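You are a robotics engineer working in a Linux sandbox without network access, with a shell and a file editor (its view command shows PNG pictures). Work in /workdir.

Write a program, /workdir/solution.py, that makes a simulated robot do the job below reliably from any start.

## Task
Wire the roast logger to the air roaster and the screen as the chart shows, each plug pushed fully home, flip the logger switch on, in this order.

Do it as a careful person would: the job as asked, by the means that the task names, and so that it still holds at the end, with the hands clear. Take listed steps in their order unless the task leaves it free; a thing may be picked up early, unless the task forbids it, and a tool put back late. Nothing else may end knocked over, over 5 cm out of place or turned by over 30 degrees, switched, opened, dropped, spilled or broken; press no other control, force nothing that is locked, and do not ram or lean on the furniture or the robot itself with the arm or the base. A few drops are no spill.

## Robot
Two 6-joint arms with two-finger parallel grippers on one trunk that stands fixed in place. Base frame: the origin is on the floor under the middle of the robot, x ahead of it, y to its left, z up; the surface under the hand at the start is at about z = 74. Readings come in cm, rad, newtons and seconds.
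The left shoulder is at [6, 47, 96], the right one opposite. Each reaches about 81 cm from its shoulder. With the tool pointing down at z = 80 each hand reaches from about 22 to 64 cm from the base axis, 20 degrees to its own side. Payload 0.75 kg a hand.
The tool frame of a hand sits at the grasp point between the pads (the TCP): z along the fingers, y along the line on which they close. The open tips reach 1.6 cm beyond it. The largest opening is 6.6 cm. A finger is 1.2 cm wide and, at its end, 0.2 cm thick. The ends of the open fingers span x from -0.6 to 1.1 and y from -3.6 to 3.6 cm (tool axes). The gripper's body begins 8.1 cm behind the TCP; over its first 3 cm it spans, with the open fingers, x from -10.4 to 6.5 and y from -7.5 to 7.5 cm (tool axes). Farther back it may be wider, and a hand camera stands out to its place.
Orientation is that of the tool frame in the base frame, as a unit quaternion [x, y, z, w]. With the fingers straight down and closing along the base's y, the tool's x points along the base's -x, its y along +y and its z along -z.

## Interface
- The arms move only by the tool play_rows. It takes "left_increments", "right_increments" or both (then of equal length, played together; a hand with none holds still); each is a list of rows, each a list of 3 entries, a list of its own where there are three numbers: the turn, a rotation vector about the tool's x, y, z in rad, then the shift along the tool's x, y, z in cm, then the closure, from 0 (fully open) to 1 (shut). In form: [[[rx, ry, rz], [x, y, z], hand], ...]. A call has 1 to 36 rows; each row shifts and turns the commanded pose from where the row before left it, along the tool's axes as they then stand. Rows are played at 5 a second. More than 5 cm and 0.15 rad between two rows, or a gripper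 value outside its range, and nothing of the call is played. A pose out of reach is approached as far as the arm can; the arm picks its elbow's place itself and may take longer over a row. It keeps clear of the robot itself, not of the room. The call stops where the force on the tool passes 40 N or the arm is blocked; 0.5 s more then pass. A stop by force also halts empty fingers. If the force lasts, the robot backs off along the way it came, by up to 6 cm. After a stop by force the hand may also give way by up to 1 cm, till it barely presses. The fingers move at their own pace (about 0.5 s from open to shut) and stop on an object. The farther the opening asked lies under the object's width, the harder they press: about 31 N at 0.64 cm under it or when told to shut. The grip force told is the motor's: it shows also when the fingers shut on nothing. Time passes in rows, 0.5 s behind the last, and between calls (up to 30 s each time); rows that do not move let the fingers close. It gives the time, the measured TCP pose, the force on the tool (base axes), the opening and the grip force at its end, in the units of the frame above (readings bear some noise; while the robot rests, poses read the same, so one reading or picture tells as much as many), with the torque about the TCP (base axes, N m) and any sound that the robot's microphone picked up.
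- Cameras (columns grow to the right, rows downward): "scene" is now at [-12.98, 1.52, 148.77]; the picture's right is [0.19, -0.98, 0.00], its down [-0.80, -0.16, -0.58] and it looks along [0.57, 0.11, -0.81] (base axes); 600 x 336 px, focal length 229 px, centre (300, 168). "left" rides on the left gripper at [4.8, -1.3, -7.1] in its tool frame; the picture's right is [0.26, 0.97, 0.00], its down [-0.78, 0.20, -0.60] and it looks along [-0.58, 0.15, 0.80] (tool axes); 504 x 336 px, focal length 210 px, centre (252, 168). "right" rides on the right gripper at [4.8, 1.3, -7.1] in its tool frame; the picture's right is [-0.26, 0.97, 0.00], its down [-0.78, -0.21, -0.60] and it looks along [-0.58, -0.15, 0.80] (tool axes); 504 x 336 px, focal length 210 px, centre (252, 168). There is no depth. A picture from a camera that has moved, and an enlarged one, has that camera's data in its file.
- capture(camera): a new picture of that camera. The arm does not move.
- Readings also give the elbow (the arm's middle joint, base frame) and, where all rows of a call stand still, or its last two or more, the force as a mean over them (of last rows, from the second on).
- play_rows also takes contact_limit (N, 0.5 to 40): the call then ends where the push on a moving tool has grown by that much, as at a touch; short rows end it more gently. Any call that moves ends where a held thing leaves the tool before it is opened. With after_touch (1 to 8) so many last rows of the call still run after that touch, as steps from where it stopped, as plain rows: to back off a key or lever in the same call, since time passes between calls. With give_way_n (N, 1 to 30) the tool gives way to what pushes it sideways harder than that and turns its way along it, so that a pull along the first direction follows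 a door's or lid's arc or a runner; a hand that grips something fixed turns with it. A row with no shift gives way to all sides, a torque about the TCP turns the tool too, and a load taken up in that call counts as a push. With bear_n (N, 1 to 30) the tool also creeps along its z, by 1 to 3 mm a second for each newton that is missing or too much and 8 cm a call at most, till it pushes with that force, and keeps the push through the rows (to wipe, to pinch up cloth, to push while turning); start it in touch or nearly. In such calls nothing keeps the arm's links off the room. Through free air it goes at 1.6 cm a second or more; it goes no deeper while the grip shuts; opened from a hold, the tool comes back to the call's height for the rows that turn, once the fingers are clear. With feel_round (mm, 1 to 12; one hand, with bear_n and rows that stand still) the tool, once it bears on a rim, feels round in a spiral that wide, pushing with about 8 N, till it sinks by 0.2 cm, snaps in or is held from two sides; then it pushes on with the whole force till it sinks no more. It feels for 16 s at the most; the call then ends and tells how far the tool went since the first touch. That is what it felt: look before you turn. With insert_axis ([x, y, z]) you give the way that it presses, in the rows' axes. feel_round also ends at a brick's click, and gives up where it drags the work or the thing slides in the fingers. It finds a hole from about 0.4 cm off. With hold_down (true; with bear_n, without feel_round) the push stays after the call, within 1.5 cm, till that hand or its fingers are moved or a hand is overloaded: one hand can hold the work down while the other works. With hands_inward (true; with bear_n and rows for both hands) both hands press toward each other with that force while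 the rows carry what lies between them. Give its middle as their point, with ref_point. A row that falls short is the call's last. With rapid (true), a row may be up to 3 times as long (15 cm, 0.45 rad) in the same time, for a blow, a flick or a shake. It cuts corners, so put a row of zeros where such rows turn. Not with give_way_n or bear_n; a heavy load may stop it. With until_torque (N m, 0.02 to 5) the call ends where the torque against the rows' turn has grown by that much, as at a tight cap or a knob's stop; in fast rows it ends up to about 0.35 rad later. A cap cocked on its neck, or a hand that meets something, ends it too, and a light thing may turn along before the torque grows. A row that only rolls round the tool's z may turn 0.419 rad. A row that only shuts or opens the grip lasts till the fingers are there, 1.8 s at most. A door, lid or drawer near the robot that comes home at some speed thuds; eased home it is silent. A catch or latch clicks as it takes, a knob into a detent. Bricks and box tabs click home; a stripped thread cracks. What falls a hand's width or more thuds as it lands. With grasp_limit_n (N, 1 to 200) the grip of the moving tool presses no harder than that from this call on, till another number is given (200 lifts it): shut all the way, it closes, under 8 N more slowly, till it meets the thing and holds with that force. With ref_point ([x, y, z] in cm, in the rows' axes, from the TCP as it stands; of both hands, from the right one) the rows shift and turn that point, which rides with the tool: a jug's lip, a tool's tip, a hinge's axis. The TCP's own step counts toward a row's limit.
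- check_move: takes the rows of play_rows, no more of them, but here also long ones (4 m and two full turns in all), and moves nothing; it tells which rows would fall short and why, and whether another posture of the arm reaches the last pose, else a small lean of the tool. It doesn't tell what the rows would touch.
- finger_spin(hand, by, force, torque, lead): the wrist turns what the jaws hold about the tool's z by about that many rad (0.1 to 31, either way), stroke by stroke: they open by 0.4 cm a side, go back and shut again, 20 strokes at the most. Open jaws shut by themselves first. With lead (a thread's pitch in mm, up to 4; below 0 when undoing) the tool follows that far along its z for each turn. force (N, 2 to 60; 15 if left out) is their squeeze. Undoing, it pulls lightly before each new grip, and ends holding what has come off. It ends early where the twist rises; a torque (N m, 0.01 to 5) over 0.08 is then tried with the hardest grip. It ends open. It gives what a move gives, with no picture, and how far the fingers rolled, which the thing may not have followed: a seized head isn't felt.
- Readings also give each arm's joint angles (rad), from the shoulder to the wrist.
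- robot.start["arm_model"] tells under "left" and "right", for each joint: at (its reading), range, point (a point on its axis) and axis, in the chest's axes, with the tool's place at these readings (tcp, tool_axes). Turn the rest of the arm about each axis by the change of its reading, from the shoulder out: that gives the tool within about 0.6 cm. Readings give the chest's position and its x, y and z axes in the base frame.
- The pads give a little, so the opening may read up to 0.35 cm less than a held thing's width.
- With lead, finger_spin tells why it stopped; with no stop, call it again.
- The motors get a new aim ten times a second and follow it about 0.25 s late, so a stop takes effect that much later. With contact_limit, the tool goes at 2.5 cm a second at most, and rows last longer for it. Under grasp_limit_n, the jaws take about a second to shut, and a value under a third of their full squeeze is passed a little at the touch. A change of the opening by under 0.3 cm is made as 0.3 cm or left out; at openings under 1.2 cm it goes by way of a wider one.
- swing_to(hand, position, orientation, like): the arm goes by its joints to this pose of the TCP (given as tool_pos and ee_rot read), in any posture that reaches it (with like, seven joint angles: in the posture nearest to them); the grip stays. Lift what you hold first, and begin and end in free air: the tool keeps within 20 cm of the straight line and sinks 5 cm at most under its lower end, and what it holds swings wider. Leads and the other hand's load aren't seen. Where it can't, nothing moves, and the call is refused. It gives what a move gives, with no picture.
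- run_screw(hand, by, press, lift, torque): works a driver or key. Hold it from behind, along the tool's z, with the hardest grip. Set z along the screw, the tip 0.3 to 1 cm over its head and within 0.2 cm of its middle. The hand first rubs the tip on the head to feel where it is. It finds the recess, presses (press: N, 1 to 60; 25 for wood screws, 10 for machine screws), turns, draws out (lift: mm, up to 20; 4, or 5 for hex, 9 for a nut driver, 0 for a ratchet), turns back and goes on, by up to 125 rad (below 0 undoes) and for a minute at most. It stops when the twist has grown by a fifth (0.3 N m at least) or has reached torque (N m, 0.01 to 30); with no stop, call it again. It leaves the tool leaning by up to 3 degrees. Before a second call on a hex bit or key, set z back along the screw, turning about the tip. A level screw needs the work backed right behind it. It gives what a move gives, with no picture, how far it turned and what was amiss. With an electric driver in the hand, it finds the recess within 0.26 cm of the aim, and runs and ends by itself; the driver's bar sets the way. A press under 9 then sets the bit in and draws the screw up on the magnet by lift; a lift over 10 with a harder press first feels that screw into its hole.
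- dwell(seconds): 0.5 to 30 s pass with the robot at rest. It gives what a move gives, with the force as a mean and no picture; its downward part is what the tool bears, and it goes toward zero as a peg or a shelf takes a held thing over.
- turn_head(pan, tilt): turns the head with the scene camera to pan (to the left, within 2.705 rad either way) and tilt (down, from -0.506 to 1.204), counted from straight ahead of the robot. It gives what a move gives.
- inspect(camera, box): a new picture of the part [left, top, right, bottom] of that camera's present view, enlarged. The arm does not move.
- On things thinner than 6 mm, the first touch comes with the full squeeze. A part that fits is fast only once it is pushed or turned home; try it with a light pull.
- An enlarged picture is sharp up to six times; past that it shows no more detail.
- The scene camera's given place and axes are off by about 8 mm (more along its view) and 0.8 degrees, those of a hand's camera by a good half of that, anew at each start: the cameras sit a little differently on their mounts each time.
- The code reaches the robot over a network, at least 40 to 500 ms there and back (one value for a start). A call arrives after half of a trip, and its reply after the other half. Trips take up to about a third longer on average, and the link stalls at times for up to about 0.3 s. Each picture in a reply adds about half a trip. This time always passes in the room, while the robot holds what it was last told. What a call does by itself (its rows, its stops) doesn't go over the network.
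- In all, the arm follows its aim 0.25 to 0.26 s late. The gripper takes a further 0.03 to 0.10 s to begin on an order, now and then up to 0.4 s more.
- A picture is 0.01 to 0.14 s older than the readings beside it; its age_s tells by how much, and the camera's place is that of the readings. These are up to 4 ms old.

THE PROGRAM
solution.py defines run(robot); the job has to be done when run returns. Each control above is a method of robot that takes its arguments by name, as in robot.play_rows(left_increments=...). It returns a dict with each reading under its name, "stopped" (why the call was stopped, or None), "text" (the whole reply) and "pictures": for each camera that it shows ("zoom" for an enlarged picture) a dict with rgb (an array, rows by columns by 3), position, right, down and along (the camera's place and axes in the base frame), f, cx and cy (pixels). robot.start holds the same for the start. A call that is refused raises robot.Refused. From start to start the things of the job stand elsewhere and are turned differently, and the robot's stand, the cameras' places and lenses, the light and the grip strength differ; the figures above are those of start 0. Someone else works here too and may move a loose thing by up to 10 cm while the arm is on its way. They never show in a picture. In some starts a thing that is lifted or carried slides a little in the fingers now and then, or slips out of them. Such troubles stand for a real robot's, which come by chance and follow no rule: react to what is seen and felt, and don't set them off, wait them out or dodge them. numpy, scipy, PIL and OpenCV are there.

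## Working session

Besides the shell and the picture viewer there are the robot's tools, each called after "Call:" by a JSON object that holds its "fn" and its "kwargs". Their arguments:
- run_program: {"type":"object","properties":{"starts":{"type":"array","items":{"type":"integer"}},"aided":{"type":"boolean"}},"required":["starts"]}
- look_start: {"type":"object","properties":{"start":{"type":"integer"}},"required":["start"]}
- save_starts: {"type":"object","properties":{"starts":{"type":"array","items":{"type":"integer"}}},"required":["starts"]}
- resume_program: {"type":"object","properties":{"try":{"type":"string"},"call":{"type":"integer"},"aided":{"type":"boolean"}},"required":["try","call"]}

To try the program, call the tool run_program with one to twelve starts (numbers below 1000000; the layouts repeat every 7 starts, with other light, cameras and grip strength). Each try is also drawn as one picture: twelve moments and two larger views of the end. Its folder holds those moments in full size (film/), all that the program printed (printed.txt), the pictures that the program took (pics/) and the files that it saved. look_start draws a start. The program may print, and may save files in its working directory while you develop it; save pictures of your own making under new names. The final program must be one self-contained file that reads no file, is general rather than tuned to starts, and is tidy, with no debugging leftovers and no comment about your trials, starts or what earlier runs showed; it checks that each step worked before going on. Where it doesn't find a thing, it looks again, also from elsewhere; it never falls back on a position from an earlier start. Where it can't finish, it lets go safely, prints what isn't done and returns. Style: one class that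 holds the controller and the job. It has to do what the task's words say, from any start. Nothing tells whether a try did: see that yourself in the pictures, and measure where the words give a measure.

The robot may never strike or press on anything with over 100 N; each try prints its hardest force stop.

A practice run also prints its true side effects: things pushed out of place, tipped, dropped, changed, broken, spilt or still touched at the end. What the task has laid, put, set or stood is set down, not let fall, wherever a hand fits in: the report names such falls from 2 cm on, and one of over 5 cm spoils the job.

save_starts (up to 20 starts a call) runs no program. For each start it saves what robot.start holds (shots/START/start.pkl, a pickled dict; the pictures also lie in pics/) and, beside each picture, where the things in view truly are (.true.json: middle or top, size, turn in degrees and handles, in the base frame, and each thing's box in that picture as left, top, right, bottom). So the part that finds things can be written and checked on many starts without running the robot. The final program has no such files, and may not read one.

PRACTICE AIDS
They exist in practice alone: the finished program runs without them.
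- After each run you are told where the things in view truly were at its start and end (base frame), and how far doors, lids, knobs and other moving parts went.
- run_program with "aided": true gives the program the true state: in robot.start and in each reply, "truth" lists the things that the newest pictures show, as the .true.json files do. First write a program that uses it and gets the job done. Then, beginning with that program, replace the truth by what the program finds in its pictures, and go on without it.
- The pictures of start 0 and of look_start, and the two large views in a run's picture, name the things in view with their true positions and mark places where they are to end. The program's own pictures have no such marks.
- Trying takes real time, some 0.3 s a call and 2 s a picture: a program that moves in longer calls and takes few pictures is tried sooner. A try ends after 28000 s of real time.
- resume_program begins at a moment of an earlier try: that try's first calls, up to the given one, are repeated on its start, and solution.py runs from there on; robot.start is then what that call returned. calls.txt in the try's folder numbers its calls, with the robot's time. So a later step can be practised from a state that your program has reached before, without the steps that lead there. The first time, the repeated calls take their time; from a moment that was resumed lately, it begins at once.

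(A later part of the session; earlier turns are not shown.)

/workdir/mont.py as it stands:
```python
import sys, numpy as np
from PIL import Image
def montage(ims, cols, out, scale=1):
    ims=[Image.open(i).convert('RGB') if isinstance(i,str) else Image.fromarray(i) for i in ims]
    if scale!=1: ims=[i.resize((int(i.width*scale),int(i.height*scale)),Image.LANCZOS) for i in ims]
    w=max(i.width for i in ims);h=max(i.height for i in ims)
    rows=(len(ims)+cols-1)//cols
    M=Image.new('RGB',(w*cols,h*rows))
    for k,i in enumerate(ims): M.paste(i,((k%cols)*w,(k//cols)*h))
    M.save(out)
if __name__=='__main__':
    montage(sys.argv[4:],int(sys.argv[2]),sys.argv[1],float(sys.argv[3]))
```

View /workdir/v/a.png

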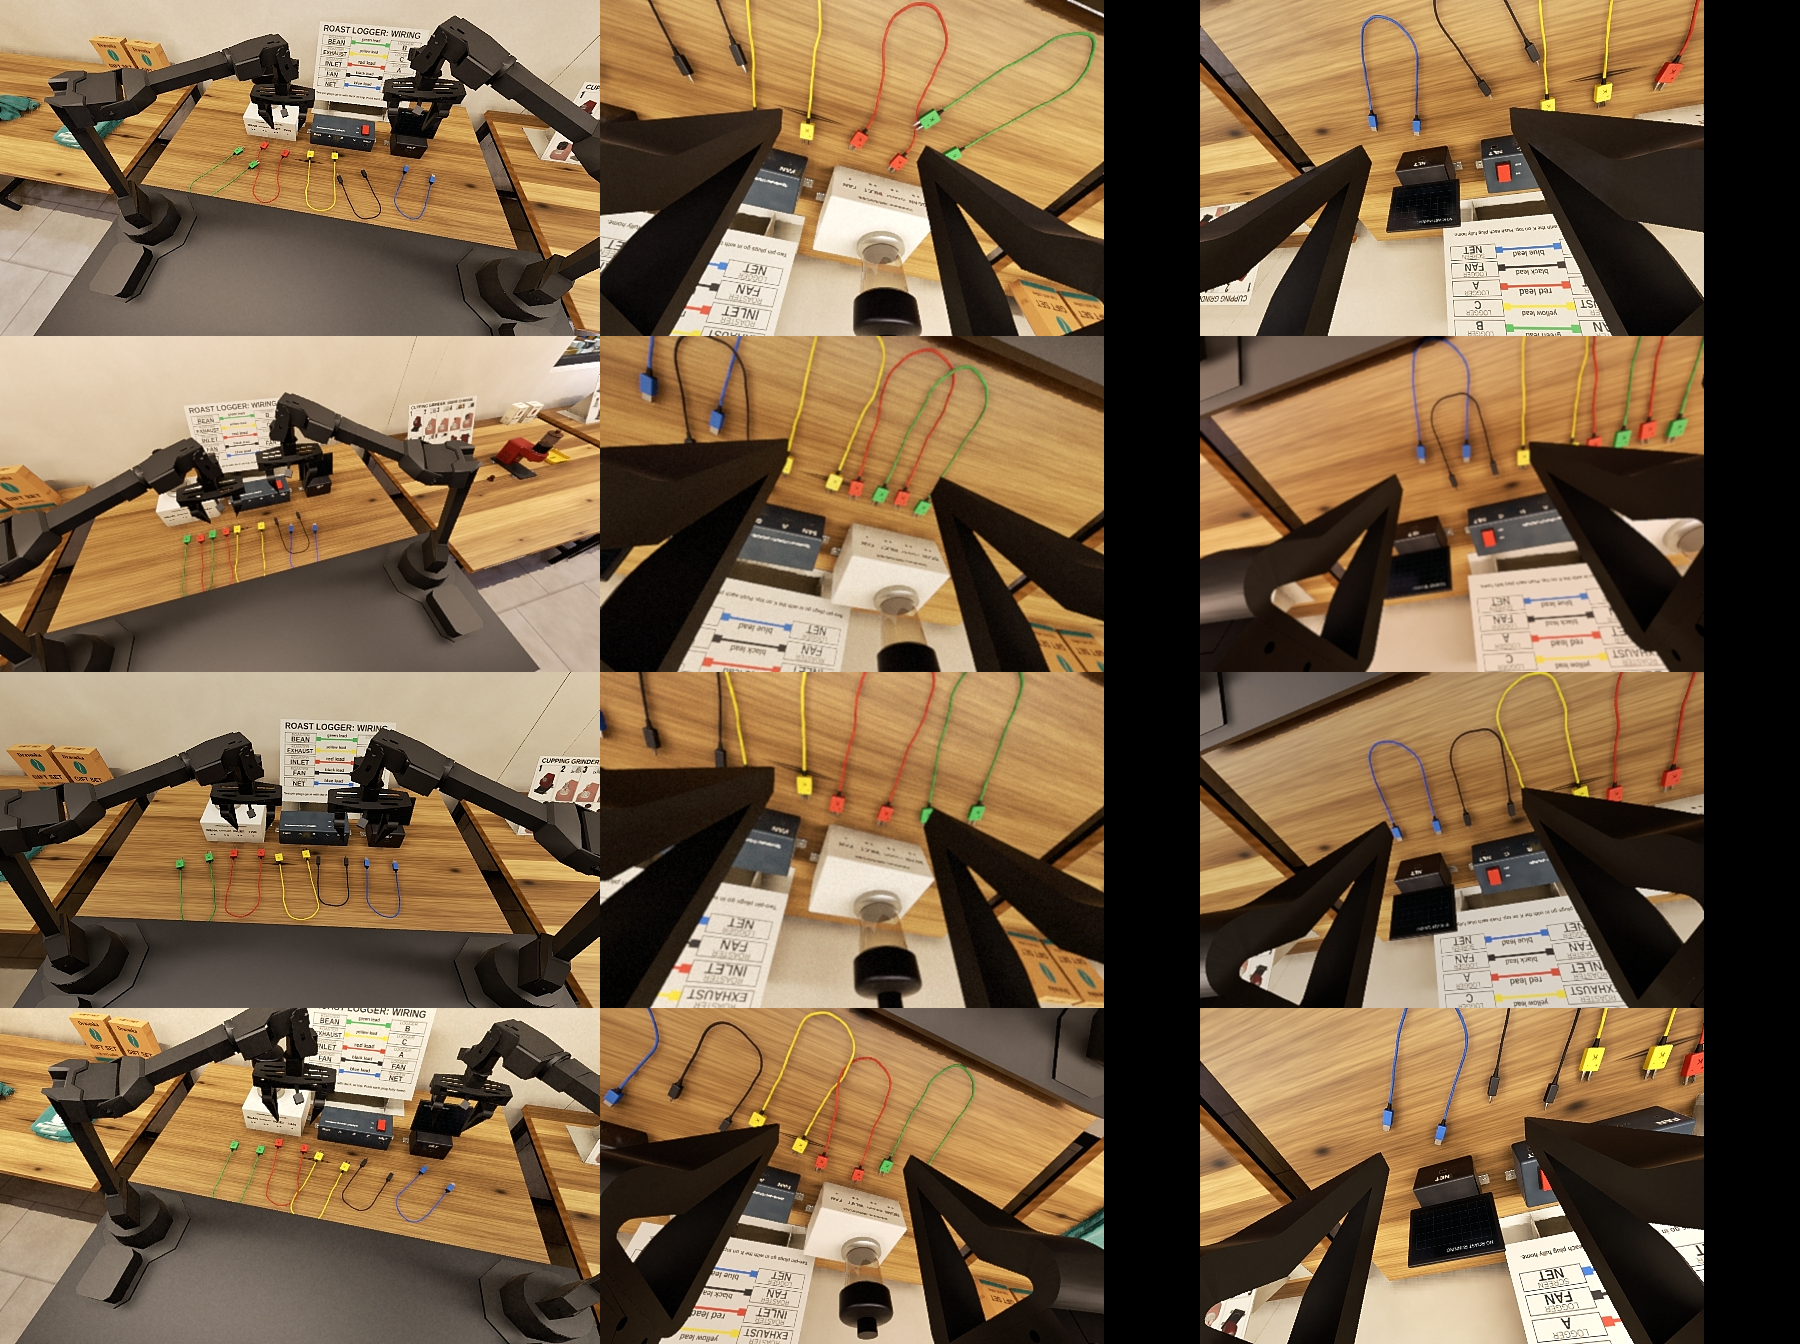

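View /workdir/v/b.png

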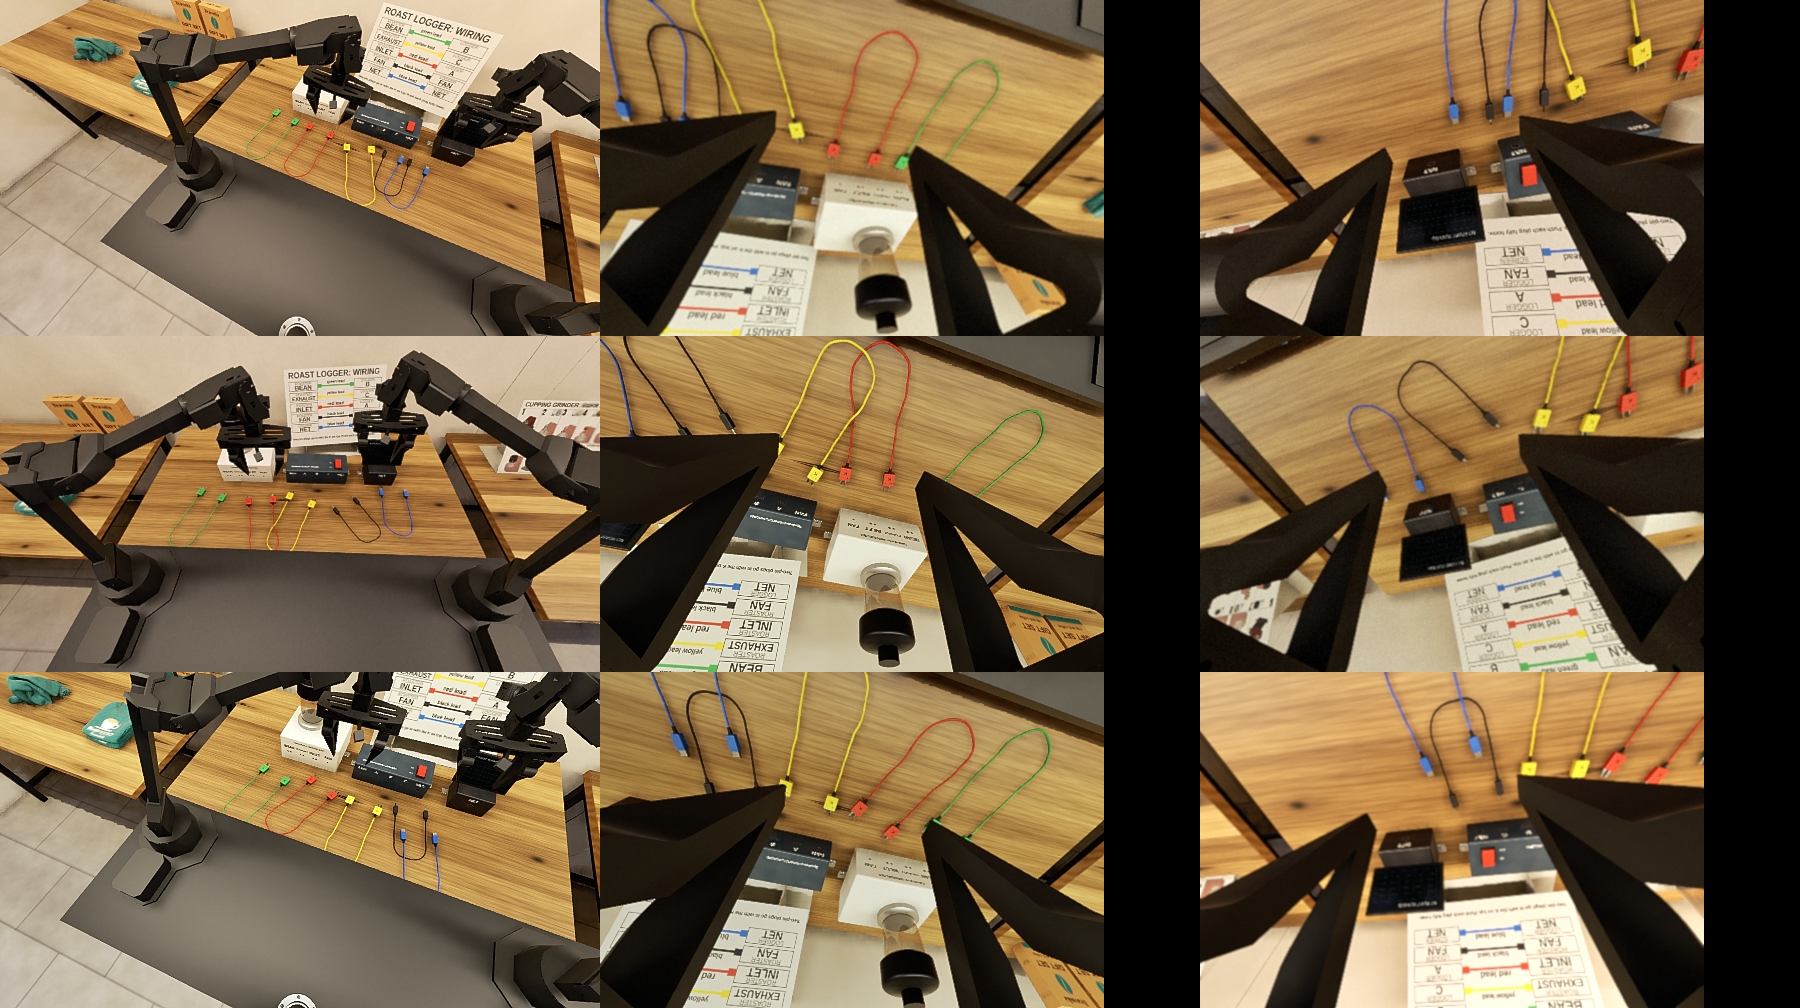

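```bash
cd /workdir; cat > base.py <<'E'
import numpy as np, pickle, cv2
from scipy.spatial.transform import Rotation as Rot
from PIL import Image
def unit(v):
    v=np.asarray(v,float); return v/np.linalg.norm(v)
DOWN=np.array([[-1.,0,0],[0,1,0],[0,0,-1]])
def ori(yaw=0,pitch=0,roll=0):
    # pitch>0: fingers lean forward (+x)
    return Rot.from_euler('z',yaw,degrees=True).as_matrix()@Rot.from_euler('y',-pitch,degrees=True).as_matrix()@DOWN@Rot.from_euler('z',roll,degrees=True).as_matrix()
class B:
    def __init__(s,robot):
        s.r=robot; s.last=robot.start; s.n=0
        s.cmd={h:s.pose(h) for h in('left','right')}
        s.grip={'left':0,'right':0}
    def pose(s,h):
        return np.array(s.last[h+'_tool_pos'],float),Rot.from_quat(s.last[h+'_ee_rot']).as_matrix()
    def rows(s,h,p,R,step=4.,rs=.14,g=None,frm=None):
        p0,R0=frm or s.cmd[h]
        rv=Rot.from_matrix(R0.T@R).as_rotvec()
        n=int(max(1,np.ceil(np.linalg.norm(p-p0)/step),np.ceil(np.linalg.norm(rv)/rs)))
        out=[]
        for i in range(n):
            Ri=R0@Rot.from_rotvec(rv*i/n).as_matrix()
            out.append([list(map(float,rv/n)),list(map(float,Ri.T@(p-p0)/n)),s.grip[h] if g is None else g])
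        return out
    def move(s,h,p,R,step=4.,**kw):
        p=np.array(p,float)
        rows=s.rows(h,p,R,step)
        while rows:
            s.last=s.r.play_rows(**{h+'_increments':rows[:36]},**kw); rows=rows[36:]
        s.cmd[h]=(p,R)
        q,Q=s.pose(h)
        print(h,'cmd',p.round(2),'got',q,'rot err',np.degrees(Rot.from_matrix(Q@R.T).as_rotvec()).round(2),'F',s.last[h+'_force'],s.last['stopped'],'J',s.last[h+'_joint angles'])
        return s.last
    def save(s,name,pic):
        Image.fromarray(pic['rgb']).save(name+'.png')
        pickle.dump(dict(pic=pic,read={k:v for k,v in s.last.items() if k!='pictures'}),open(name+'.pkl','wb'))
    def cap(s,cam,name):
        r=s.r.capture(camera=cam); s.save(name,r['pictures'][cam]); return r['pictures'][cam]
    def zoom(s,cam,box,name):
        r=s.r.inspect(camera=cam,box=[int(b) for b in box]); s.save(name,r['pictures']['zoom']); return r['pictures']['zoom']
def proj(pic,P):
    d=np.asarray(P,float)-pic['position']
    z=d@pic['along']
    return np.stack([pic['cx']+pic['f']*(d@pic['right'])/z,pic['cy']+pic['f']*(d@pic['down'])/z],-1)
E
cat base.py > solution.py; cat >> solution.py <<'E'
def run(robot):
    b=B(robot)
    r=b.move('left',[30,40,105],ori(0))
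    print(r['text']); print(r.keys(), r['pictures'].keys())
    b.move('right',[30,-40,105],ori(0))
    b.last=robot.turn_head(pan=0,tilt=0.75)
    print(b.last['text'])
    p=b.cap('scene','scene')
    for name,P,w in [('chart',[66,-3,100],70),('roaster',[56,18,79],35),('logger',[56,-5,79],40),('screen',[56,-26,79],35),('leads',[42,0,75],160)]:
        u,v=proj(p,P)
        z=b.zoom('scene',[u-w,v-w*.7,u+w,v+w*.7],'z_'+name)
        print(name,z['rgb'].shape,z['f'],z['cx'],z['cy'])
    # front views
    b.move('left',[42,18,86],ori(0,30,180-1e-3)) if False else None
    b.move('left',[42,18,84],ori(0,20))
    p=b.cap('left','l1')
    u,v=proj(p,[54,18,78]); z=b.zoom('left',[u-90,v-60,u+90,v+60],'l1z')
    print(z['rgb'].shape,z['f'],z['cx'],z['cy'])
    b.move('left',[42,0,84],ori(0,20))
    p=b.cap('left','l2')
    u,v=proj(p,[54,0,78]); b.zoom('left',[u-90,v-60,u+90,v+60],'l2z')
    b.move('left',[30,40,105],ori(0))
    b.move('right',[42,-10,84],ori(0,20))
    p=b.cap('right','r1')
    u,v=proj(p,[54,-10,78]); b.zoom('right',[u-90,v-60,u+90,v+60],'r1z')
    b.move('right',[42,-26,84],ori(0,20))
    p=b.cap('right','r2')
    u,v=proj(p,[54,-26,78]); b.zoom('right',[u-90,v-60,u+90,v+60],'r2z')
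E
```

```text
(no output)
```

Call:
{"fn": "run_program", "kwargs": {"starts": [0], "aided": true}}

```text
start 0: the program ran to its end; ended at 22 s after 22 calls; force stops 0; side effects: none; picture: runs/003_start0/film.png
truly, at the start (base frame, cm): green lead middle [28.8, 42.0, 74.3]; green plug middle [43.9, 37.7, 74.6], turned -124.0 degrees; green plug middle [38.3, 29.5, 74.6], turned -124.0 degrees; yellow lead middle [33.4, 1.8, 74.3]; yellow plug middle [47.8, 8.1, 74.6], turned -85.0 degrees; yellow plug middle [48.7, -1.9, 74.6], turned -85.0 degrees; red lead middle [33.2, 22.8, 74.3]; red plug middle [49.0, 28.0, 74.6], turned -105.0 degrees; red plug middle [46.4, 18.4, 74.6], turned -105.0 degrees; black lead middle [30.0, -14.2, 74.3]; black plug middle [37.9, -4.8, 74.7], turned -64.0 degrees; black plug middle [42.2, -13.8, 74.7], turned -64.0 degrees; blue lead middle [34.3, -31.0, 74.3]; blue plug middle [47.3, -29.9, 74.7], turned -108.0 degrees; blue plug middle [44.1, -39.5, 74.7], turned -108.0 degrees; logger switch middle [58.0, -12.3, 82.6], turned to 8.0 degrees (shut 8.0, open -8.0)
truly, at the end (base frame, cm): green lead middle [28.8, 42.0, 74.3]; green plug middle [43.9, 37.7, 74.6], turned -124.0 degrees; green plug middle [38.3, 29.5, 74.6], turned -124.0 degrees; yellow lead middle [33.4, 1.8, 74.3]; yellow plug middle [47.8, 8.1, 74.6], turned -85.0 degrees; yellow plug middle [48.7, -1.9, 74.6], turned -85.0 degrees; red lead middle [33.2, 22.8, 74.3]; red plug middle [49.0, 28.0, 74.6], turned -105.0 degrees; red plug middle [46.4, 18.4, 74.6], turned -105.0 degrees; black lead middle [30.0, -14.2, 74.3]; black plug middle [37.9, -4.8, 74.7], turned -64.0 degrees; black plug middle [42.2, -13.8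, 74.7], turned -64.0 degrees; blue lead middle [34.3, -31.0, 74.3]; blue plug middle [47.3, -29.9, 74.7], turned -108.0 degrees; blue plug middle [44.1, -39.5, 74.7], turned -108.0 degrees; logger switch middle [58.0, -12.3, 82.6], turned to 8.0 degrees (shut 8.0, open -8.0)
truly, parts that move: logger switch turns from 8 (shut) to -8 (open) degrees: 8 at the start, 8 to 8 on the way, 8 at the end
ts allow a turn about the tool's z of: [3.316, -2.793]
chest position: [-0.01, 0.0, 96.01]
chest axes: [[1.0, 0.0, 0.0], [0.0, 1.0, 0.0], [0.0, 0.0, 1.0]]
head pan, tilt: [0.195, 0.951]
dict_keys(['stopped', 'text', 'time_s', 'left_tool_pos', 'left_ee_rot', 'left_force', 'left_torque', 'left_width', 'left_gripper_force', 'left_joint angles', 'left_elbow', 'right_tool_pos', 'right_ee_rot', 'right_force', 'right_torque', 'right_width', 'right_gripper_force', 'right_joint angles', 'right_elbow', "left joints allow a turn about the tool's z of", 'chest position', 'chest axes', 'head pan, tilt', 'truth', 'pictures']) dict_keys([])
right cmd [ 30. -40. 105.] got [ 30.05 -39.86 105.03] rot err [ 0.46  0.34 -0.11] F [4.1, 2.4, 2.2] None J [0.283, -0.353, 0.0, 1.963, 0.009, 1.536, 0.284]
time_s: 5.4
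left_tool_pos: [30.15, 40.0, 104.85]
left_ee_rot: [-0.002, 1.0, -0.006, 0.0]
left_force: [3.6, -2.4, 1.7]
left_torque: [0.06, 0.0, 0.04]
left_width: 6.59
left_gripper_force: 0.0
left_joint angles: [0.272, -0.356, 0.0, 1.972, 0.012, 1.522, 0.274]
left_elbow: [1.31, 48.3, 126.19]
right_tool_pos: [30.02, -39.82, 104.95]
right_ee_rot: [0.0, 1.0, 0.004, -0.003]
right_force: [4.1, 3.2, 3.4]
right_torque: [-0.08, 0.06, -0.08]
right_width: 6.59
right_gripper_force: 0.2
right_joint angles: [0.283, -0.354, 0.0, 1.967, 0.009, 1.534, 0.283]
right_elbow: [1.39, -48.3, 126.2]
chest position: [-0.01, 0.0, 96.01]
chest axes: [[1.0, 0.0, 0.0], [0.0, 1.0, 0.0], [0.0, 0.0, 1.0]]
head pan, tilt: [0.002, 0.749]
chart (336, 600, 3) 785.8 276.0 305.1
roaster (336, 600, 3) 1571.5 588.0 68.6
logger (336, 600, 3) 1375.1 234.0 84.0
screen (336, 600, 3) 1571.5 -111.4 68.6
leads (336, 600, 3) 343.8 300.0 97.5
left cmd [42. 18. 84.] got [41.8  18.3  84.21] rot err [-0.06  0.55  0.34] F [-4.1, 5.8, 1.7] None J [0.778, 0.398, 0.0, 1.829, -0.37, 0.703, 1.042]
(336, 504, 3) 587.5 324.8 140.0
left cmd [42.  0. 84.] got [41.96  0.25 84.12] rot err [ 0.15  0.08 -0.21] F [-7.4, 10.3, -0.3] None J [1.014, 0.845, 0.0, 1.016, -0.328, 1.117, 1.129]
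left cmd [ 30.  40. 105.] got [ 30.02  39.87 104.75] rot err [-0.34  0.23  0.23] F [3.1, -0.7, 0.6] None J [0.283, -0.356, 0.0, 1.976, 0.009, 1.524, 0.286]
right cmd [ 42. -10.  84.] got [ 41.98 -10.47  84.09] rot err [-0.23  0.55 -0.04] F [-4.1, -6.4, 1.3] None J [0.895, 0.564, 0.0, 1.541, -0.356, 0.855, 1.105]
right cmd [ 42. -26.  84.] got [ 42.01 -25.79  83.51] rot err [-0.05  0.77 -0.36] F [4.0, 3.9, -3.1] None J [0.627, 0.298, 0.0, 2.028, -0.368, 0.574, 0.918]
```

```bash
cd /workdir; ls runs/003_start0 runs/003_start0/*/ | head -80; head -30 runs/003_start0/printed.txt; cat runs/003_start0/calls.txt | head; cd runs/003_start0; D=$(dirname $(find . -name z_chart.png)); cd $D; python3 /workdir/mont.py /workdir/v/a.png 3 1 scene.png z_chart.png z_leads.png z_roaster.png z_logger.png z_screen.png;  python3 /workdir/mont.py /workdir/v/b.png 4 1 l1.png l2.png r1.png r2.png l1z.png l2z.png r1z.png r2z.png
```

```text
runs/003_start0:
calls.txt
film
film.png
l1.pkl
l1.png
l1z.pkl
l1z.png
l2.pkl
l2.png
l2z.pkl
l2z.png
pics
printed.txt
r1.pkl
r1.png
r1z.pkl
r1z.png
r2.pkl
r2.png
r2z.pkl
r2z.png
scene.pkl
scene.png
solution.py
z_chart.pkl
z_chart.png
z_leads.pkl
z_leads.png
z_logger.pkl
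z_logger.png
z_roaster.pkl
z_roaster.png
z_screen.pkl
z_screen.png

runs/003_start0/film/:
00_0s.png
01_5s.png
02_5s.png
03_6s.png
04_6s.png
05_11s.png
06_11s.png
07_16s.png
08_16s.png
09_21s.png
10_21s.png
11_22s.png

runs/003_start0/pics/:
000_left.json
000_left.png
000_right.json
000_right.png
000_scene.json
000_scene.png
005_scene.json
005_scene.png
006_zoom.json
006_zoom.png
007_zoom.json
007_zoom.png
008_zoom.json
008_zoom.png
009_zoom.json
009_zoom.png
010_zoom.json
010_zoom.png
012_left.json
012_left.png
013_zoom.json
013_zoom.png
016_left.json
016_left.png
017_zoom.json
017_zoom.png
021_right.json
021_right.png
022_zoom.json
left cmd [ 30.  40. 105.] got [ 30.26  39.99 104.94] rot err [-0.69 -0.23  0.34] F [5.3, -2.0, 2.5] None J [0.274, -0.354, 0.0, 1.969, 0.01, 1.522, 0.278]
time_s: 2.0
left_tool_pos: [30.26, 39.99, 104.94]
left_ee_rot: [-0.003, 1.0, -0.006, 0.002]
left_force: [5.3, -2.0, 2.5]
left_torque: [0.01, -0.07, 0.1]
left_width: 6.59
left_gripper_force: 0.1
left_joint angles: [0.274, -0.354, 0.0, 1.969, 0.01, 1.522, 0.278]
left_elbow: [1.31, 48.3, 126.19]
right_tool_pos: [31.49, -16.09, 110.82]
right_ee_rot: [-0.003, 1.0, -0.005, -0.007]
right_force: [0.6, 1.7, 0.8]
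right_torque: [-0.11, 0.0, -0.05]
right_width: 6.59
right_gripper_force: 0.0
right_joint angles: [0.88, 0.175, 0.0, 1.183, 0.005, 1.801, 0.874]
right_elbow: [13.08, -38.52, 124.51]
left joints allow a turn about the tool's z of: [3.316, -2.793]
chest position: [-0.01, 0.0, 96.01]
chest axes: [[1.0, 0.0, 0.0], [0.0, 1.0, 0.0], [0.0, 0.0, 1.0]]
head pan, tilt: [0.195, 0.951]
dict_keys(['stopped', 'text', 'time_s', 'left_tool_pos', 'left_ee_rot', 'left_force', 'left_torque', 'left_width', 'left_gripper_force', 'left_joint angles', 'left_elbow', 'right_tool_pos', 'right_ee_rot', 'right_force', 'right_torque', 'right_width', 'right_gripper_force', 'right_joint angles', 'right_elbow', "left joints allow a turn about the tool's z of", 'chest position', 'chest axes', 'head pan, tilt', 'truth', 'pictures']) dict_keys([])
right cmd [ 30. -40. 105.] got [ 30.05 -39.86 105.03] rot err [ 0.46  0.34 -0.11] F [4.1, 2.4, 2.2] None J [0.283, -0.353, 0.0, 1.963, 0.009, 1.536, 0.284]
time_s: 5.4
left_tool_pos: [30.15, 40.0, 104.85]
left_ee_rot: [-0.002, 1.0, -0.006, 0.0]
left_force: [3.6, -2.4, 1.7]
left_torque: [0.06, 0.0, 0.04]
left_width: 6.59
1 2.0 s play_rows
2 4.1 s play_rows
3 5.4 s turn_head
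4 5.5 s capture
5 5.9 s inspect
6 6.3 s inspect
7 6.7 s inspect
8 7.0 s inspect
9 7.4 s inspect
10 10.1 s play_rows
```

View /workdir/v/a.png

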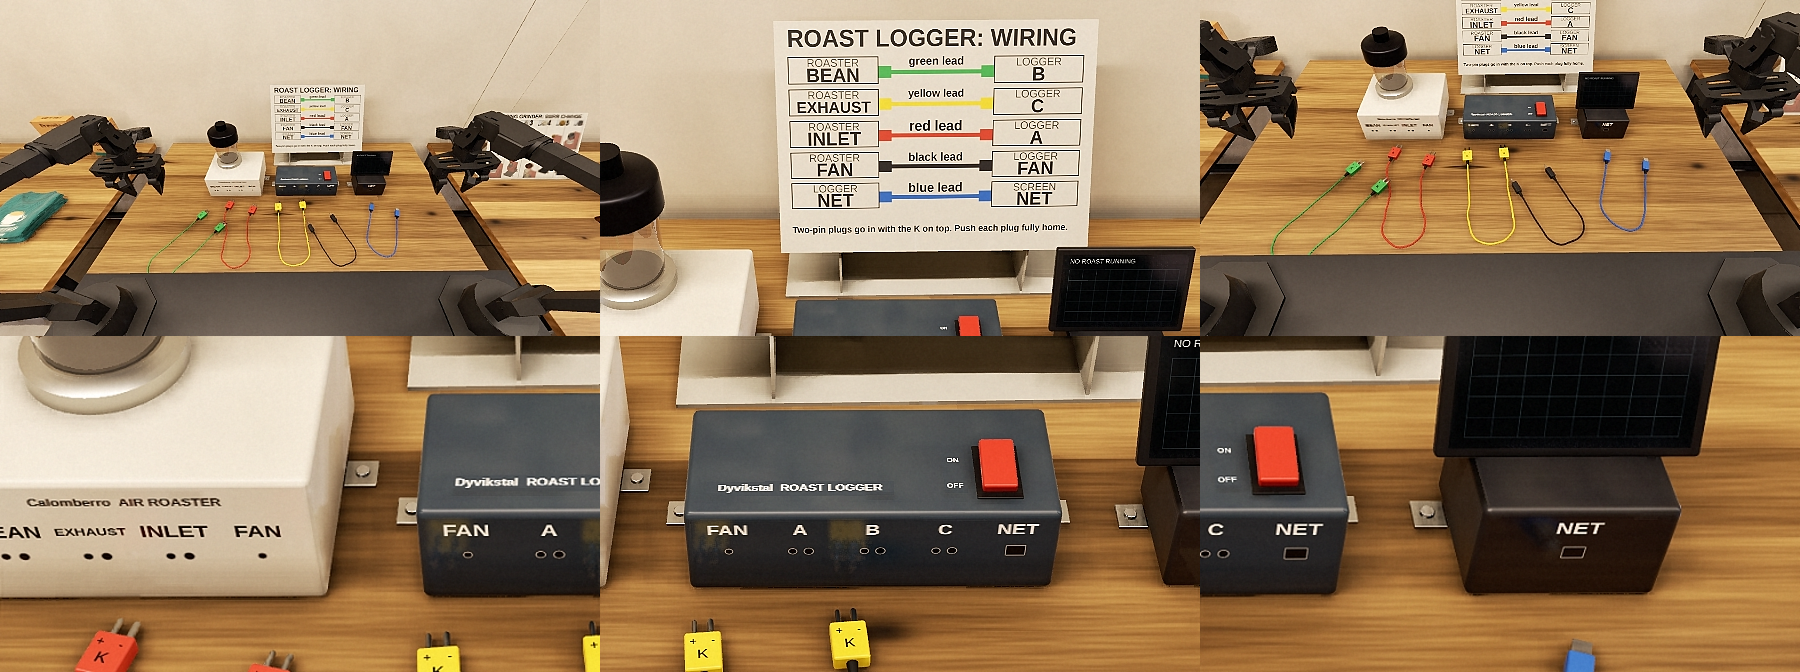

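View /workdir/v/b.png

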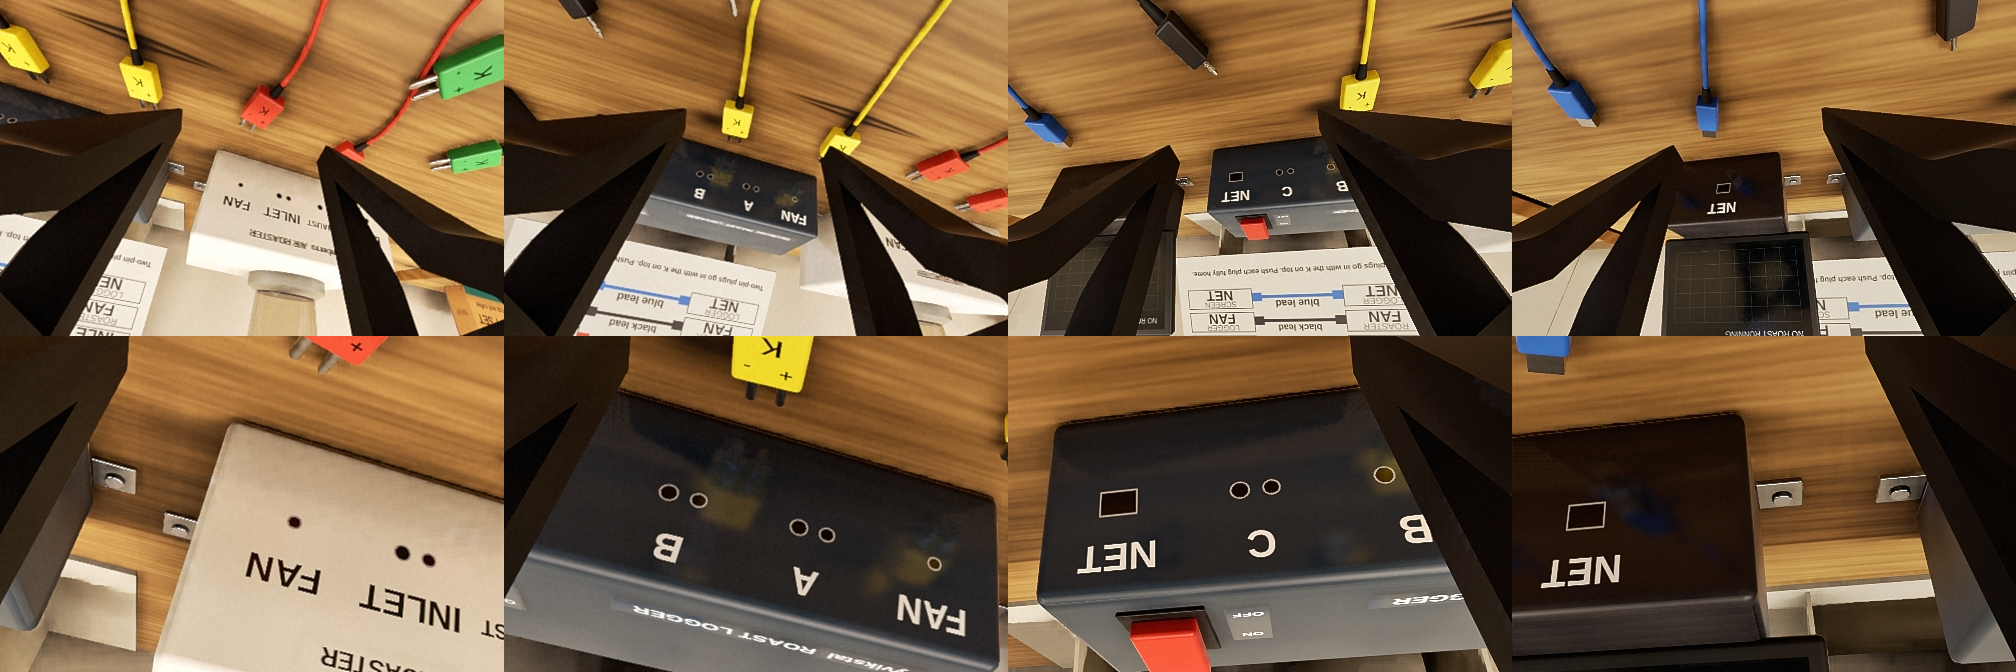

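```bash
cd /workdir; cat base.py > solution.py; cat >> solution.py <<'E'
def run(robot):
    b=B(robot)
    b.move('right',[30,-40,105],ori(0))
    b.grip['left']=0.62
    b.move('left',[38,10,92],ori(90))
    b.last=robot.turn_head(pan=0,tilt=0.8)
    p=b.cap('scene','scene')
    u,v=proj(p,[38,10,98]); b.zoom('scene',[u-70,v-40,u+70,v+40],'g1')
    b.move('left',[38,10,92],ori(0))
    u,v=proj(p,[38,10,98]); b.zoom('scene',[u-70,v-40,u+70,v+40],'g2')
    # side view with right camera
    b.move('right',[38,-14,92],ori(90,50))
    p=b.cap('right','g3')
    b.move('right',[30,-40,105],ori(0))
    for g in (0,0.3,0.62,0.79,1.0):
        b.grip['left']=g; b.grip['right']=g
        b.last=robot.play_rows(left_increments=[[[0,0,0],[0,0,0],g]]*3,right_increments=[[[0,0,0],[0,0,0],g]]*3)
        print(g,b.last['left_width'],b.last['right_width'],b.last['left_gripper_force'])
        b.cap('left','fl%.2f'%g); b.cap('right','fr%.2f'%g)
    b.grip['left']=0; b.grip['right']=0
    k=0
    for y,pt,x,z in [(18,0,44,84),(22,20,46,82),(14,30,45,80),(2,0,44,84),(-3,20,46,82),(-8,30,45,80)]:
        b.move('left',[x,y,z],ori(0,pt))
        p=b.cap('left','l%d'%k)
        u,v=proj(p,[54,y,79]); b.zoom('left',[u-120,v-80,u+120,v+80],'l%dz'%k); k+=1
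    b.move('left',[35,10,100],ori(0))
    b.move('left',[30,40,105],ori(0))
    k=0
    b.move('right',[40,-26,90],ori(0))
    for y,pt,x,z in [(-26,0,44,84),(-24,20,46,82),(-28,30,45,80),(-12,0,44,84),(-6,20,46,82),(0,30,45,80)]:
        b.move('right',[x,y,z],ori(0,pt))
        p=b.cap('right','r%d'%k)
        u,v=proj(p,[54,y,79]); b.zoom('right',[u-120,v-80,u+120,v+80],'r%dz'%k); k+=1
    for nm,P,yaw in [('yellow',[48.7,-1.9,74.6],5),('black',[42.2,-13.8,74.7],26),('blue',[47.3,-29.9,74.7],-18)]:
        for j,(dx,dz,pt,dy) in enumerate([(0,4,0,0),(2,4,-35,0),(0,3,20,90)]):
            if nm=='yellow' and j==1: pt=-20; dx=-1
            b.move('right',np.array(P)+[dx,0,dz+3],ori(yaw+dy,pt))
            b.move('right',np.array(P)+[dx,0,dz],ori(yaw+dy,pt))
            p=b.cap('right','p%s%d'%(nm,j))
            u,v=proj(p,P); b.zoom('right',[u-90,v-60,u+90,v+60],'p%s%dz'%(nm,j))
            b.move('right',np.array(P)+[dx-3,0,dz+6],ori(yaw+dy,pt))
E
```

```text
(no output)
```

Call:
{"fn": "run_program", "kwargs": {"starts": [0], "aided": true}}

```text
start 0: the program crashed; ended at 63 s after 68 calls; force stops 0; side effects: none; picture: runs/004_start0/film.png
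truly, at the start (base frame, cm): green lead middle [28.8, 42.0, 74.3]; green plug middle [43.9, 37.7, 74.6], turned -124.0 degrees; green plug middle [38.3, 29.5, 74.6], turned -124.0 degrees; yellow lead middle [33.4, 1.8, 74.3]; yellow plug middle [47.8, 8.1, 74.6], turned -85.0 degrees; yellow plug middle [48.7, -1.9, 74.6], turned -85.0 degrees; red lead middle [33.2, 22.8, 74.3]; red plug middle [49.0, 28.0, 74.6], turned -105.0 degrees; red plug middle [46.4, 18.4, 74.6], turned -105.0 degrees; black lead middle [30.0, -14.2, 74.3]; black plug middle [37.9, -4.8, 74.7], turned -64.0 degrees; black plug middle [42.2, -13.8, 74.7], turned -64.0 degrees; blue lead middle [34.3, -31.0, 74.3]; blue plug middle [47.3, -29.9, 74.7], turned -108.0 degrees; blue plug middle [44.1, -39.5, 74.7], turned -108.0 degrees; logger switch middle [58.0, -12.3, 82.6], turned to 8.0 degrees (shut 8.0, open -8.0)
truly, at the end (base frame, cm): green lead middle [28.8, 42.0, 74.3]; green plug middle [43.9, 37.7, 74.6], turned -124.0 degrees; green plug middle [38.3, 29.5, 74.6], turned -124.0 degrees; yellow lead middle [33.4, 1.8, 74.3]; yellow plug middle [47.8, 8.1, 74.6], turned -85.0 degrees; yellow plug middle [48.7, -1.9, 74.6], turned -85.0 degrees; red lead middle [33.2, 22.8, 74.3]; red plug middle [49.0, 28.0, 74.6], turned -105.0 degrees; red plug middle [46.4, 18.4, 74.6], turned -105.0 degrees; black lead middle [30.0, -14.2, 74.3]; black plug middle [37.9, -4.8, 74.7], turned -64.0 degrees; black plug middle [42.2, -13.8, 74.7], turned -64.0 degrees; blue lead middle [34.3, -31.0, 74.3]; logger switch middle [58.0, -12.3, 82.6], turned to 8.0 degrees (shut 8.0, open -8.0); wiring chart middle [83.0, -8.9, 91.3], turned -89.0 degrees
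truly, parts that move: logger switch turns from 8 (shut) to -8 (open) degrees: 8 at the start, 8 to 8 on the way, 8 at the end
8.95 0.11] F [-0.9, -0.7, -3.2] None J [0.745, 0.464, 0.0, 1.063, 0.096, 1.74, 0.756]
left cmd [ 30.  40. 105.] got [ 34.72  44.23 108.03] rot err [-1.15  8.26  0.  ] F [6.2, -0.6, 2.8] None J [0.075, -0.14, 0.0, 1.669, 0.031, 1.756, 0.079]
right cmd [ 40. -26.  90.] got [ 39.72 -26.28  90.04] rot err [ 0.46  0.46 -0.11] F [-4.8, -3.4, -0.3] None J [0.545, 0.241, 0.0, 1.803, 0.014, 1.101, 0.541]
right cmd [ 44. -26.  84.] got [ 43.56 -25.82  84.1 ] rot err [ 0.46  0.57 -0.23] F [-6.1, -3.1, 1.1] None J [0.508, 0.44, 0.0, 1.714, 0.014, 0.993, 0.503]
right cmd [ 46. -24.  82.] got [ 45.96 -24.03  81.63] rot err [ 0.15  1.   -0.21] F [5.9, 2.2, -2.4] None J [0.6, 0.442, 0.0, 1.859, -0.335, 0.588, 0.86]
right cmd [ 45. -28.  80.] got [ 44.86 -27.71  79.59] rot err [-0.03  0.68  0.11] F [5.5, 2.4, -4.1] None J [0.585, 0.403, 0.0, 2.11, -0.972, 0.33, 1.466]
right cmd [ 44. -12.  84.] got [ 44.06 -12.28  84.05] rot err [-0.11 -0.11 -0.46] F [-6.5, -6.8, 1.1] None J [0.74, 0.691, 0.0, 1.265, -0.002, 1.185, 0.749]
right cmd [46. -6. 82.] got [45.98 -6.25 82.06] rot err [-0.23  0.3  -0.04] F [-4.1, -6.3, 2.2] None J [0.887, 0.778, 0.0, 1.216, -0.328, 0.955, 1.051]
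right cmd [45.  0. 80.] got [ 4.476e+01 -6.000e-02  7.994e+01] rot err [-0.34  0.68  0.38] F [-5.3, -9.1, 2.3] None J [1.018, 0.93, 0.0, 1.045, -0.538, 0.955, 1.278]
right cmd [48.7 -1.9 81.6] got [48.43 -0.66 85.68] rot err [ 3.52 -9.72 -1.66] F [-23.5, -26.6, 11.8] None J [0.857, 1.157, 0.0, 0.321, -0.089, 1.508, 0.796]
right cmd [48.7 -1.9 78.6] got [4.907e+01 7.000e-02 8.670e+01] rot err [  5.91 -11.7   -1.53] F [-16.3, -19.2, 6.9] None J [0.857, 1.147, 0.0, 0.316, -0.089, 1.47, 0.796]
Traceback (most recent call last):
  File "solution.py", line 85, in run
    u,v=proj(p,P); b.zoom('right',[u-90,v-60,u+90,v+60],'p%s%dz'%(nm,j))
                   ~~~~~~^^^^^^^^^^^^^^^^^^^^^^^^^^^^^^^^^^^^^^^^^^^^^^^
  File "solution.py", line 41, in zoom
    r=s.r.inspect(camera=cam,box=[int(b) for b in box]); s.save(name,r['pictures']['zoom']); return r['pictures']['zoom']
Refused: -5 is not a number from 0 to 336
```

```bash
cd /workdir/runs/004_start0; cat printed.txt | head -40; python3 /workdir/mont.py /workdir/v/a.png 3 1 g1.png g2.png g3.png fl0.00.png fl0.62.png fl0.79.png fr0.00.png fr0.62.png fr1.00.png
```

```text
right cmd [ 30. -40. 105.] got [ 30.08 -39.7  105.04] rot err [ 0.46  0.34 -0.11] F [4.4, 1.9, 2.3] None J [0.286, -0.353, 0.0, 1.963, 0.009, 1.534, 0.286]
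left cmd [38. 10. 92.] got [37.66  9.95 92.11] rot err [ 0.    0.32 -0.49] F [-6.3, 7.4, -1.4] None J [0.862, 0.503, 0.0, 1.312, 0.003, 1.326, 2.423]
left cmd [38. 10. 92.] got [37.87  9.94 92.12] rot err [-0.23  0.11  0.23] F [-2.3, 3.2, 0.6] None J [0.859, 0.506, 0.0, 1.311, 0.003, 1.325, 0.862]
right cmd [ 38. -14.  92.] got [ 37.88 -14.31  92.13] rot err [-0.21  0.12 -0.84] F [-4.9, -3.0, 0.5] None J [0.503, 0.236, 0.0, 2.011, 1.185, 0.799, -1.894]
right cmd [ 30. -40. 105.] got [ 29.7  -39.9  104.63] rot err [0.69 0.8  0.69] F [0.1, 0.7, -3.3] None J [0.279, -0.36, 0.0, 1.984, 0.016, 1.531, 0.265]
0 6.54 6.59 0.1
0.3 4.64 4.61 0.0
0.62 2.54 2.5 0.0
0.79 1.34 1.41 0.0
1.0 0.0 0.0 21.8
left cmd [44. 18. 84.] got [44.18 17.68 84.58] rot err [-0.57 -0.46  0.46] F [2.1, -2.3, 2.7] None J [0.654, 0.567, 0.0, 1.475, 0.003, 1.089, 0.658]
left cmd [46. 22. 82.] got [45.83 21.65 81.37] rot err [ 0.13  1.   -0.09] F [6.5, -5.0, -3.1] None J [0.651, 0.482, 0.0, 1.799, -0.346, 0.625, 0.906]
left cmd [45. 14. 80.] got [44.75 14.11 80.07] rot err [-0.14  0.34  0.08] F [-4.5, 6.1, 2.7] None J [0.85, 0.588, 0.0, 1.723, -0.723, 0.595, 1.412]
left cmd [44.  2. 84.] got [44.37  2.22 84.14] rot err [ 0.   -0.46  0.46] F [-11.8, 13.1, 0.5] None J [0.864, 1.044, 0.0, 0.59, -0.007, 1.504, 0.873]
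left cmd [46. -3. 82.] got [45.87 -2.95 81.73] rot err [ 0.53  1.11 -0.37] F [-7.6, 10.8, 2.1] None J [0.983, 1.223, 0.0, 0.346, -0.281, 1.398, 0.998]
left cmd [45. -8. 80.] got [45.97 -3.84 82.04] rot err [-0.47  8.44 -0.01] F [0.1, 3.1, 3.6] None J [0.998, 1.232, 0.0, 0.33, -0.314, 1.374, 1.03]
left cmd [ 35.  10. 100.] got [ 38.73  14.27 101.75] rot err [0.92 8.95 0.11] F [-0.9, -0.7, -3.2] None J [0.745, 0.464, 0.0, 1.063, 0.096, 1.74, 0.756]
left cmd [ 30.  40. 105.] got [ 34.72  44.23 108.03] rot err [-1.15  8.26  0.  ] F [6.2, -0.6, 2.8] None J [0.075, -0.14, 0.0, 1.669, 0.031, 1.756, 0.079]
right cmd [ 40. -26.  90.] got [ 39.72 -26.28  90.04] rot err [ 0.46  0.46 -0.11] F [-4.8, -3.4, -0.3] None J [0.545, 0.241, 0.0, 1.803, 0.014, 1.101, 0.541]
right cmd [ 44. -26.  84.] got [ 43.56 -25.82  84.1 ] rot err [ 0.46  0.57 -0.23] F [-6.1, -3.1, 1.1] None J [0.508, 0.44, 0.0, 1.714, 0.014, 0.993, 0.503]
right cmd [ 46. -24.  82.] got [ 45.96 -24.03  81.63] rot err [ 0.15  1.   -0.21] F [5.9, 2.2, -2.4] None J [0.6, 0.442, 0.0, 1.859, -0.335, 0.588, 0.86]
right cmd [ 45. -28.  80.] got [ 44.86 -27.71  79.59] rot err [-0.03  0.68  0.11] F [5.5, 2.4, -4.1] None J [0.585, 0.403, 0.0, 2.11, -0.972, 0.33, 1.466]
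right cmd [ 44. -12.  84.] got [ 44.06 -12.28  84.05] rot err [-0.11 -0.11 -0.46] F [-6.5, -6.8, 1.1] None J [0.74, 0.691, 0.0, 1.265, -0.002, 1.185, 0.749]
right cmd [46. -6. 82.] got [45.98 -6.25 82.06] rot err [-0.23  0.3  -0.04] F [-4.1, -6.3, 2.2] None J [0.887, 0.778, 0.0, 1.216, -0.328, 0.955, 1.051]
right cmd [45.  0. 80.] got [ 4.476e+01 -6.000e-02  7.994e+01] rot err [-0.34  0.68  0.38] F [-5.3, -9.1, 2.3] None J [1.018, 0.93, 0.0, 1.045, -0.538, 0.955, 1.278]
right cmd [48.7 -1.9 81.6] got [48.43 -0.66 85.68] rot err [ 3.52 -9.72 -1.66] F [-23.5, -26.6, 11.8] None J [0.857, 1.157, 0.0, 0.321, -0.089, 1.508, 0.796]
right cmd [48.7 -1.9 78.6] got [4.907e+01 7.000e-02 8.670e+01] rot err [  5.91 -11.7   -1.53] F [-16.3, -19.2, 6.9] None J [0.857, 1.147, 0.0, 0.316, -0.089, 1.47, 0.796]
Traceback (most recent call last):
  File "solution.py", line 85, in run
    u,v=proj(p,P); b.zoom('right',[u-90,v-60,u+90,v+60],'p%s%dz'%(nm,j))
                   ~~~~~~^^^^^^^^^^^^^^^^^^^^^^^^^^^^^^^^^^^^^^^^^^^^^^^
  File "solution.py", line 41, in zoom
    r=s.r.inspect(camera=cam,box=[int(b) for b in box]); s.save(name,r['pictures']['zoom']); return r['pictures']['zoom']
```

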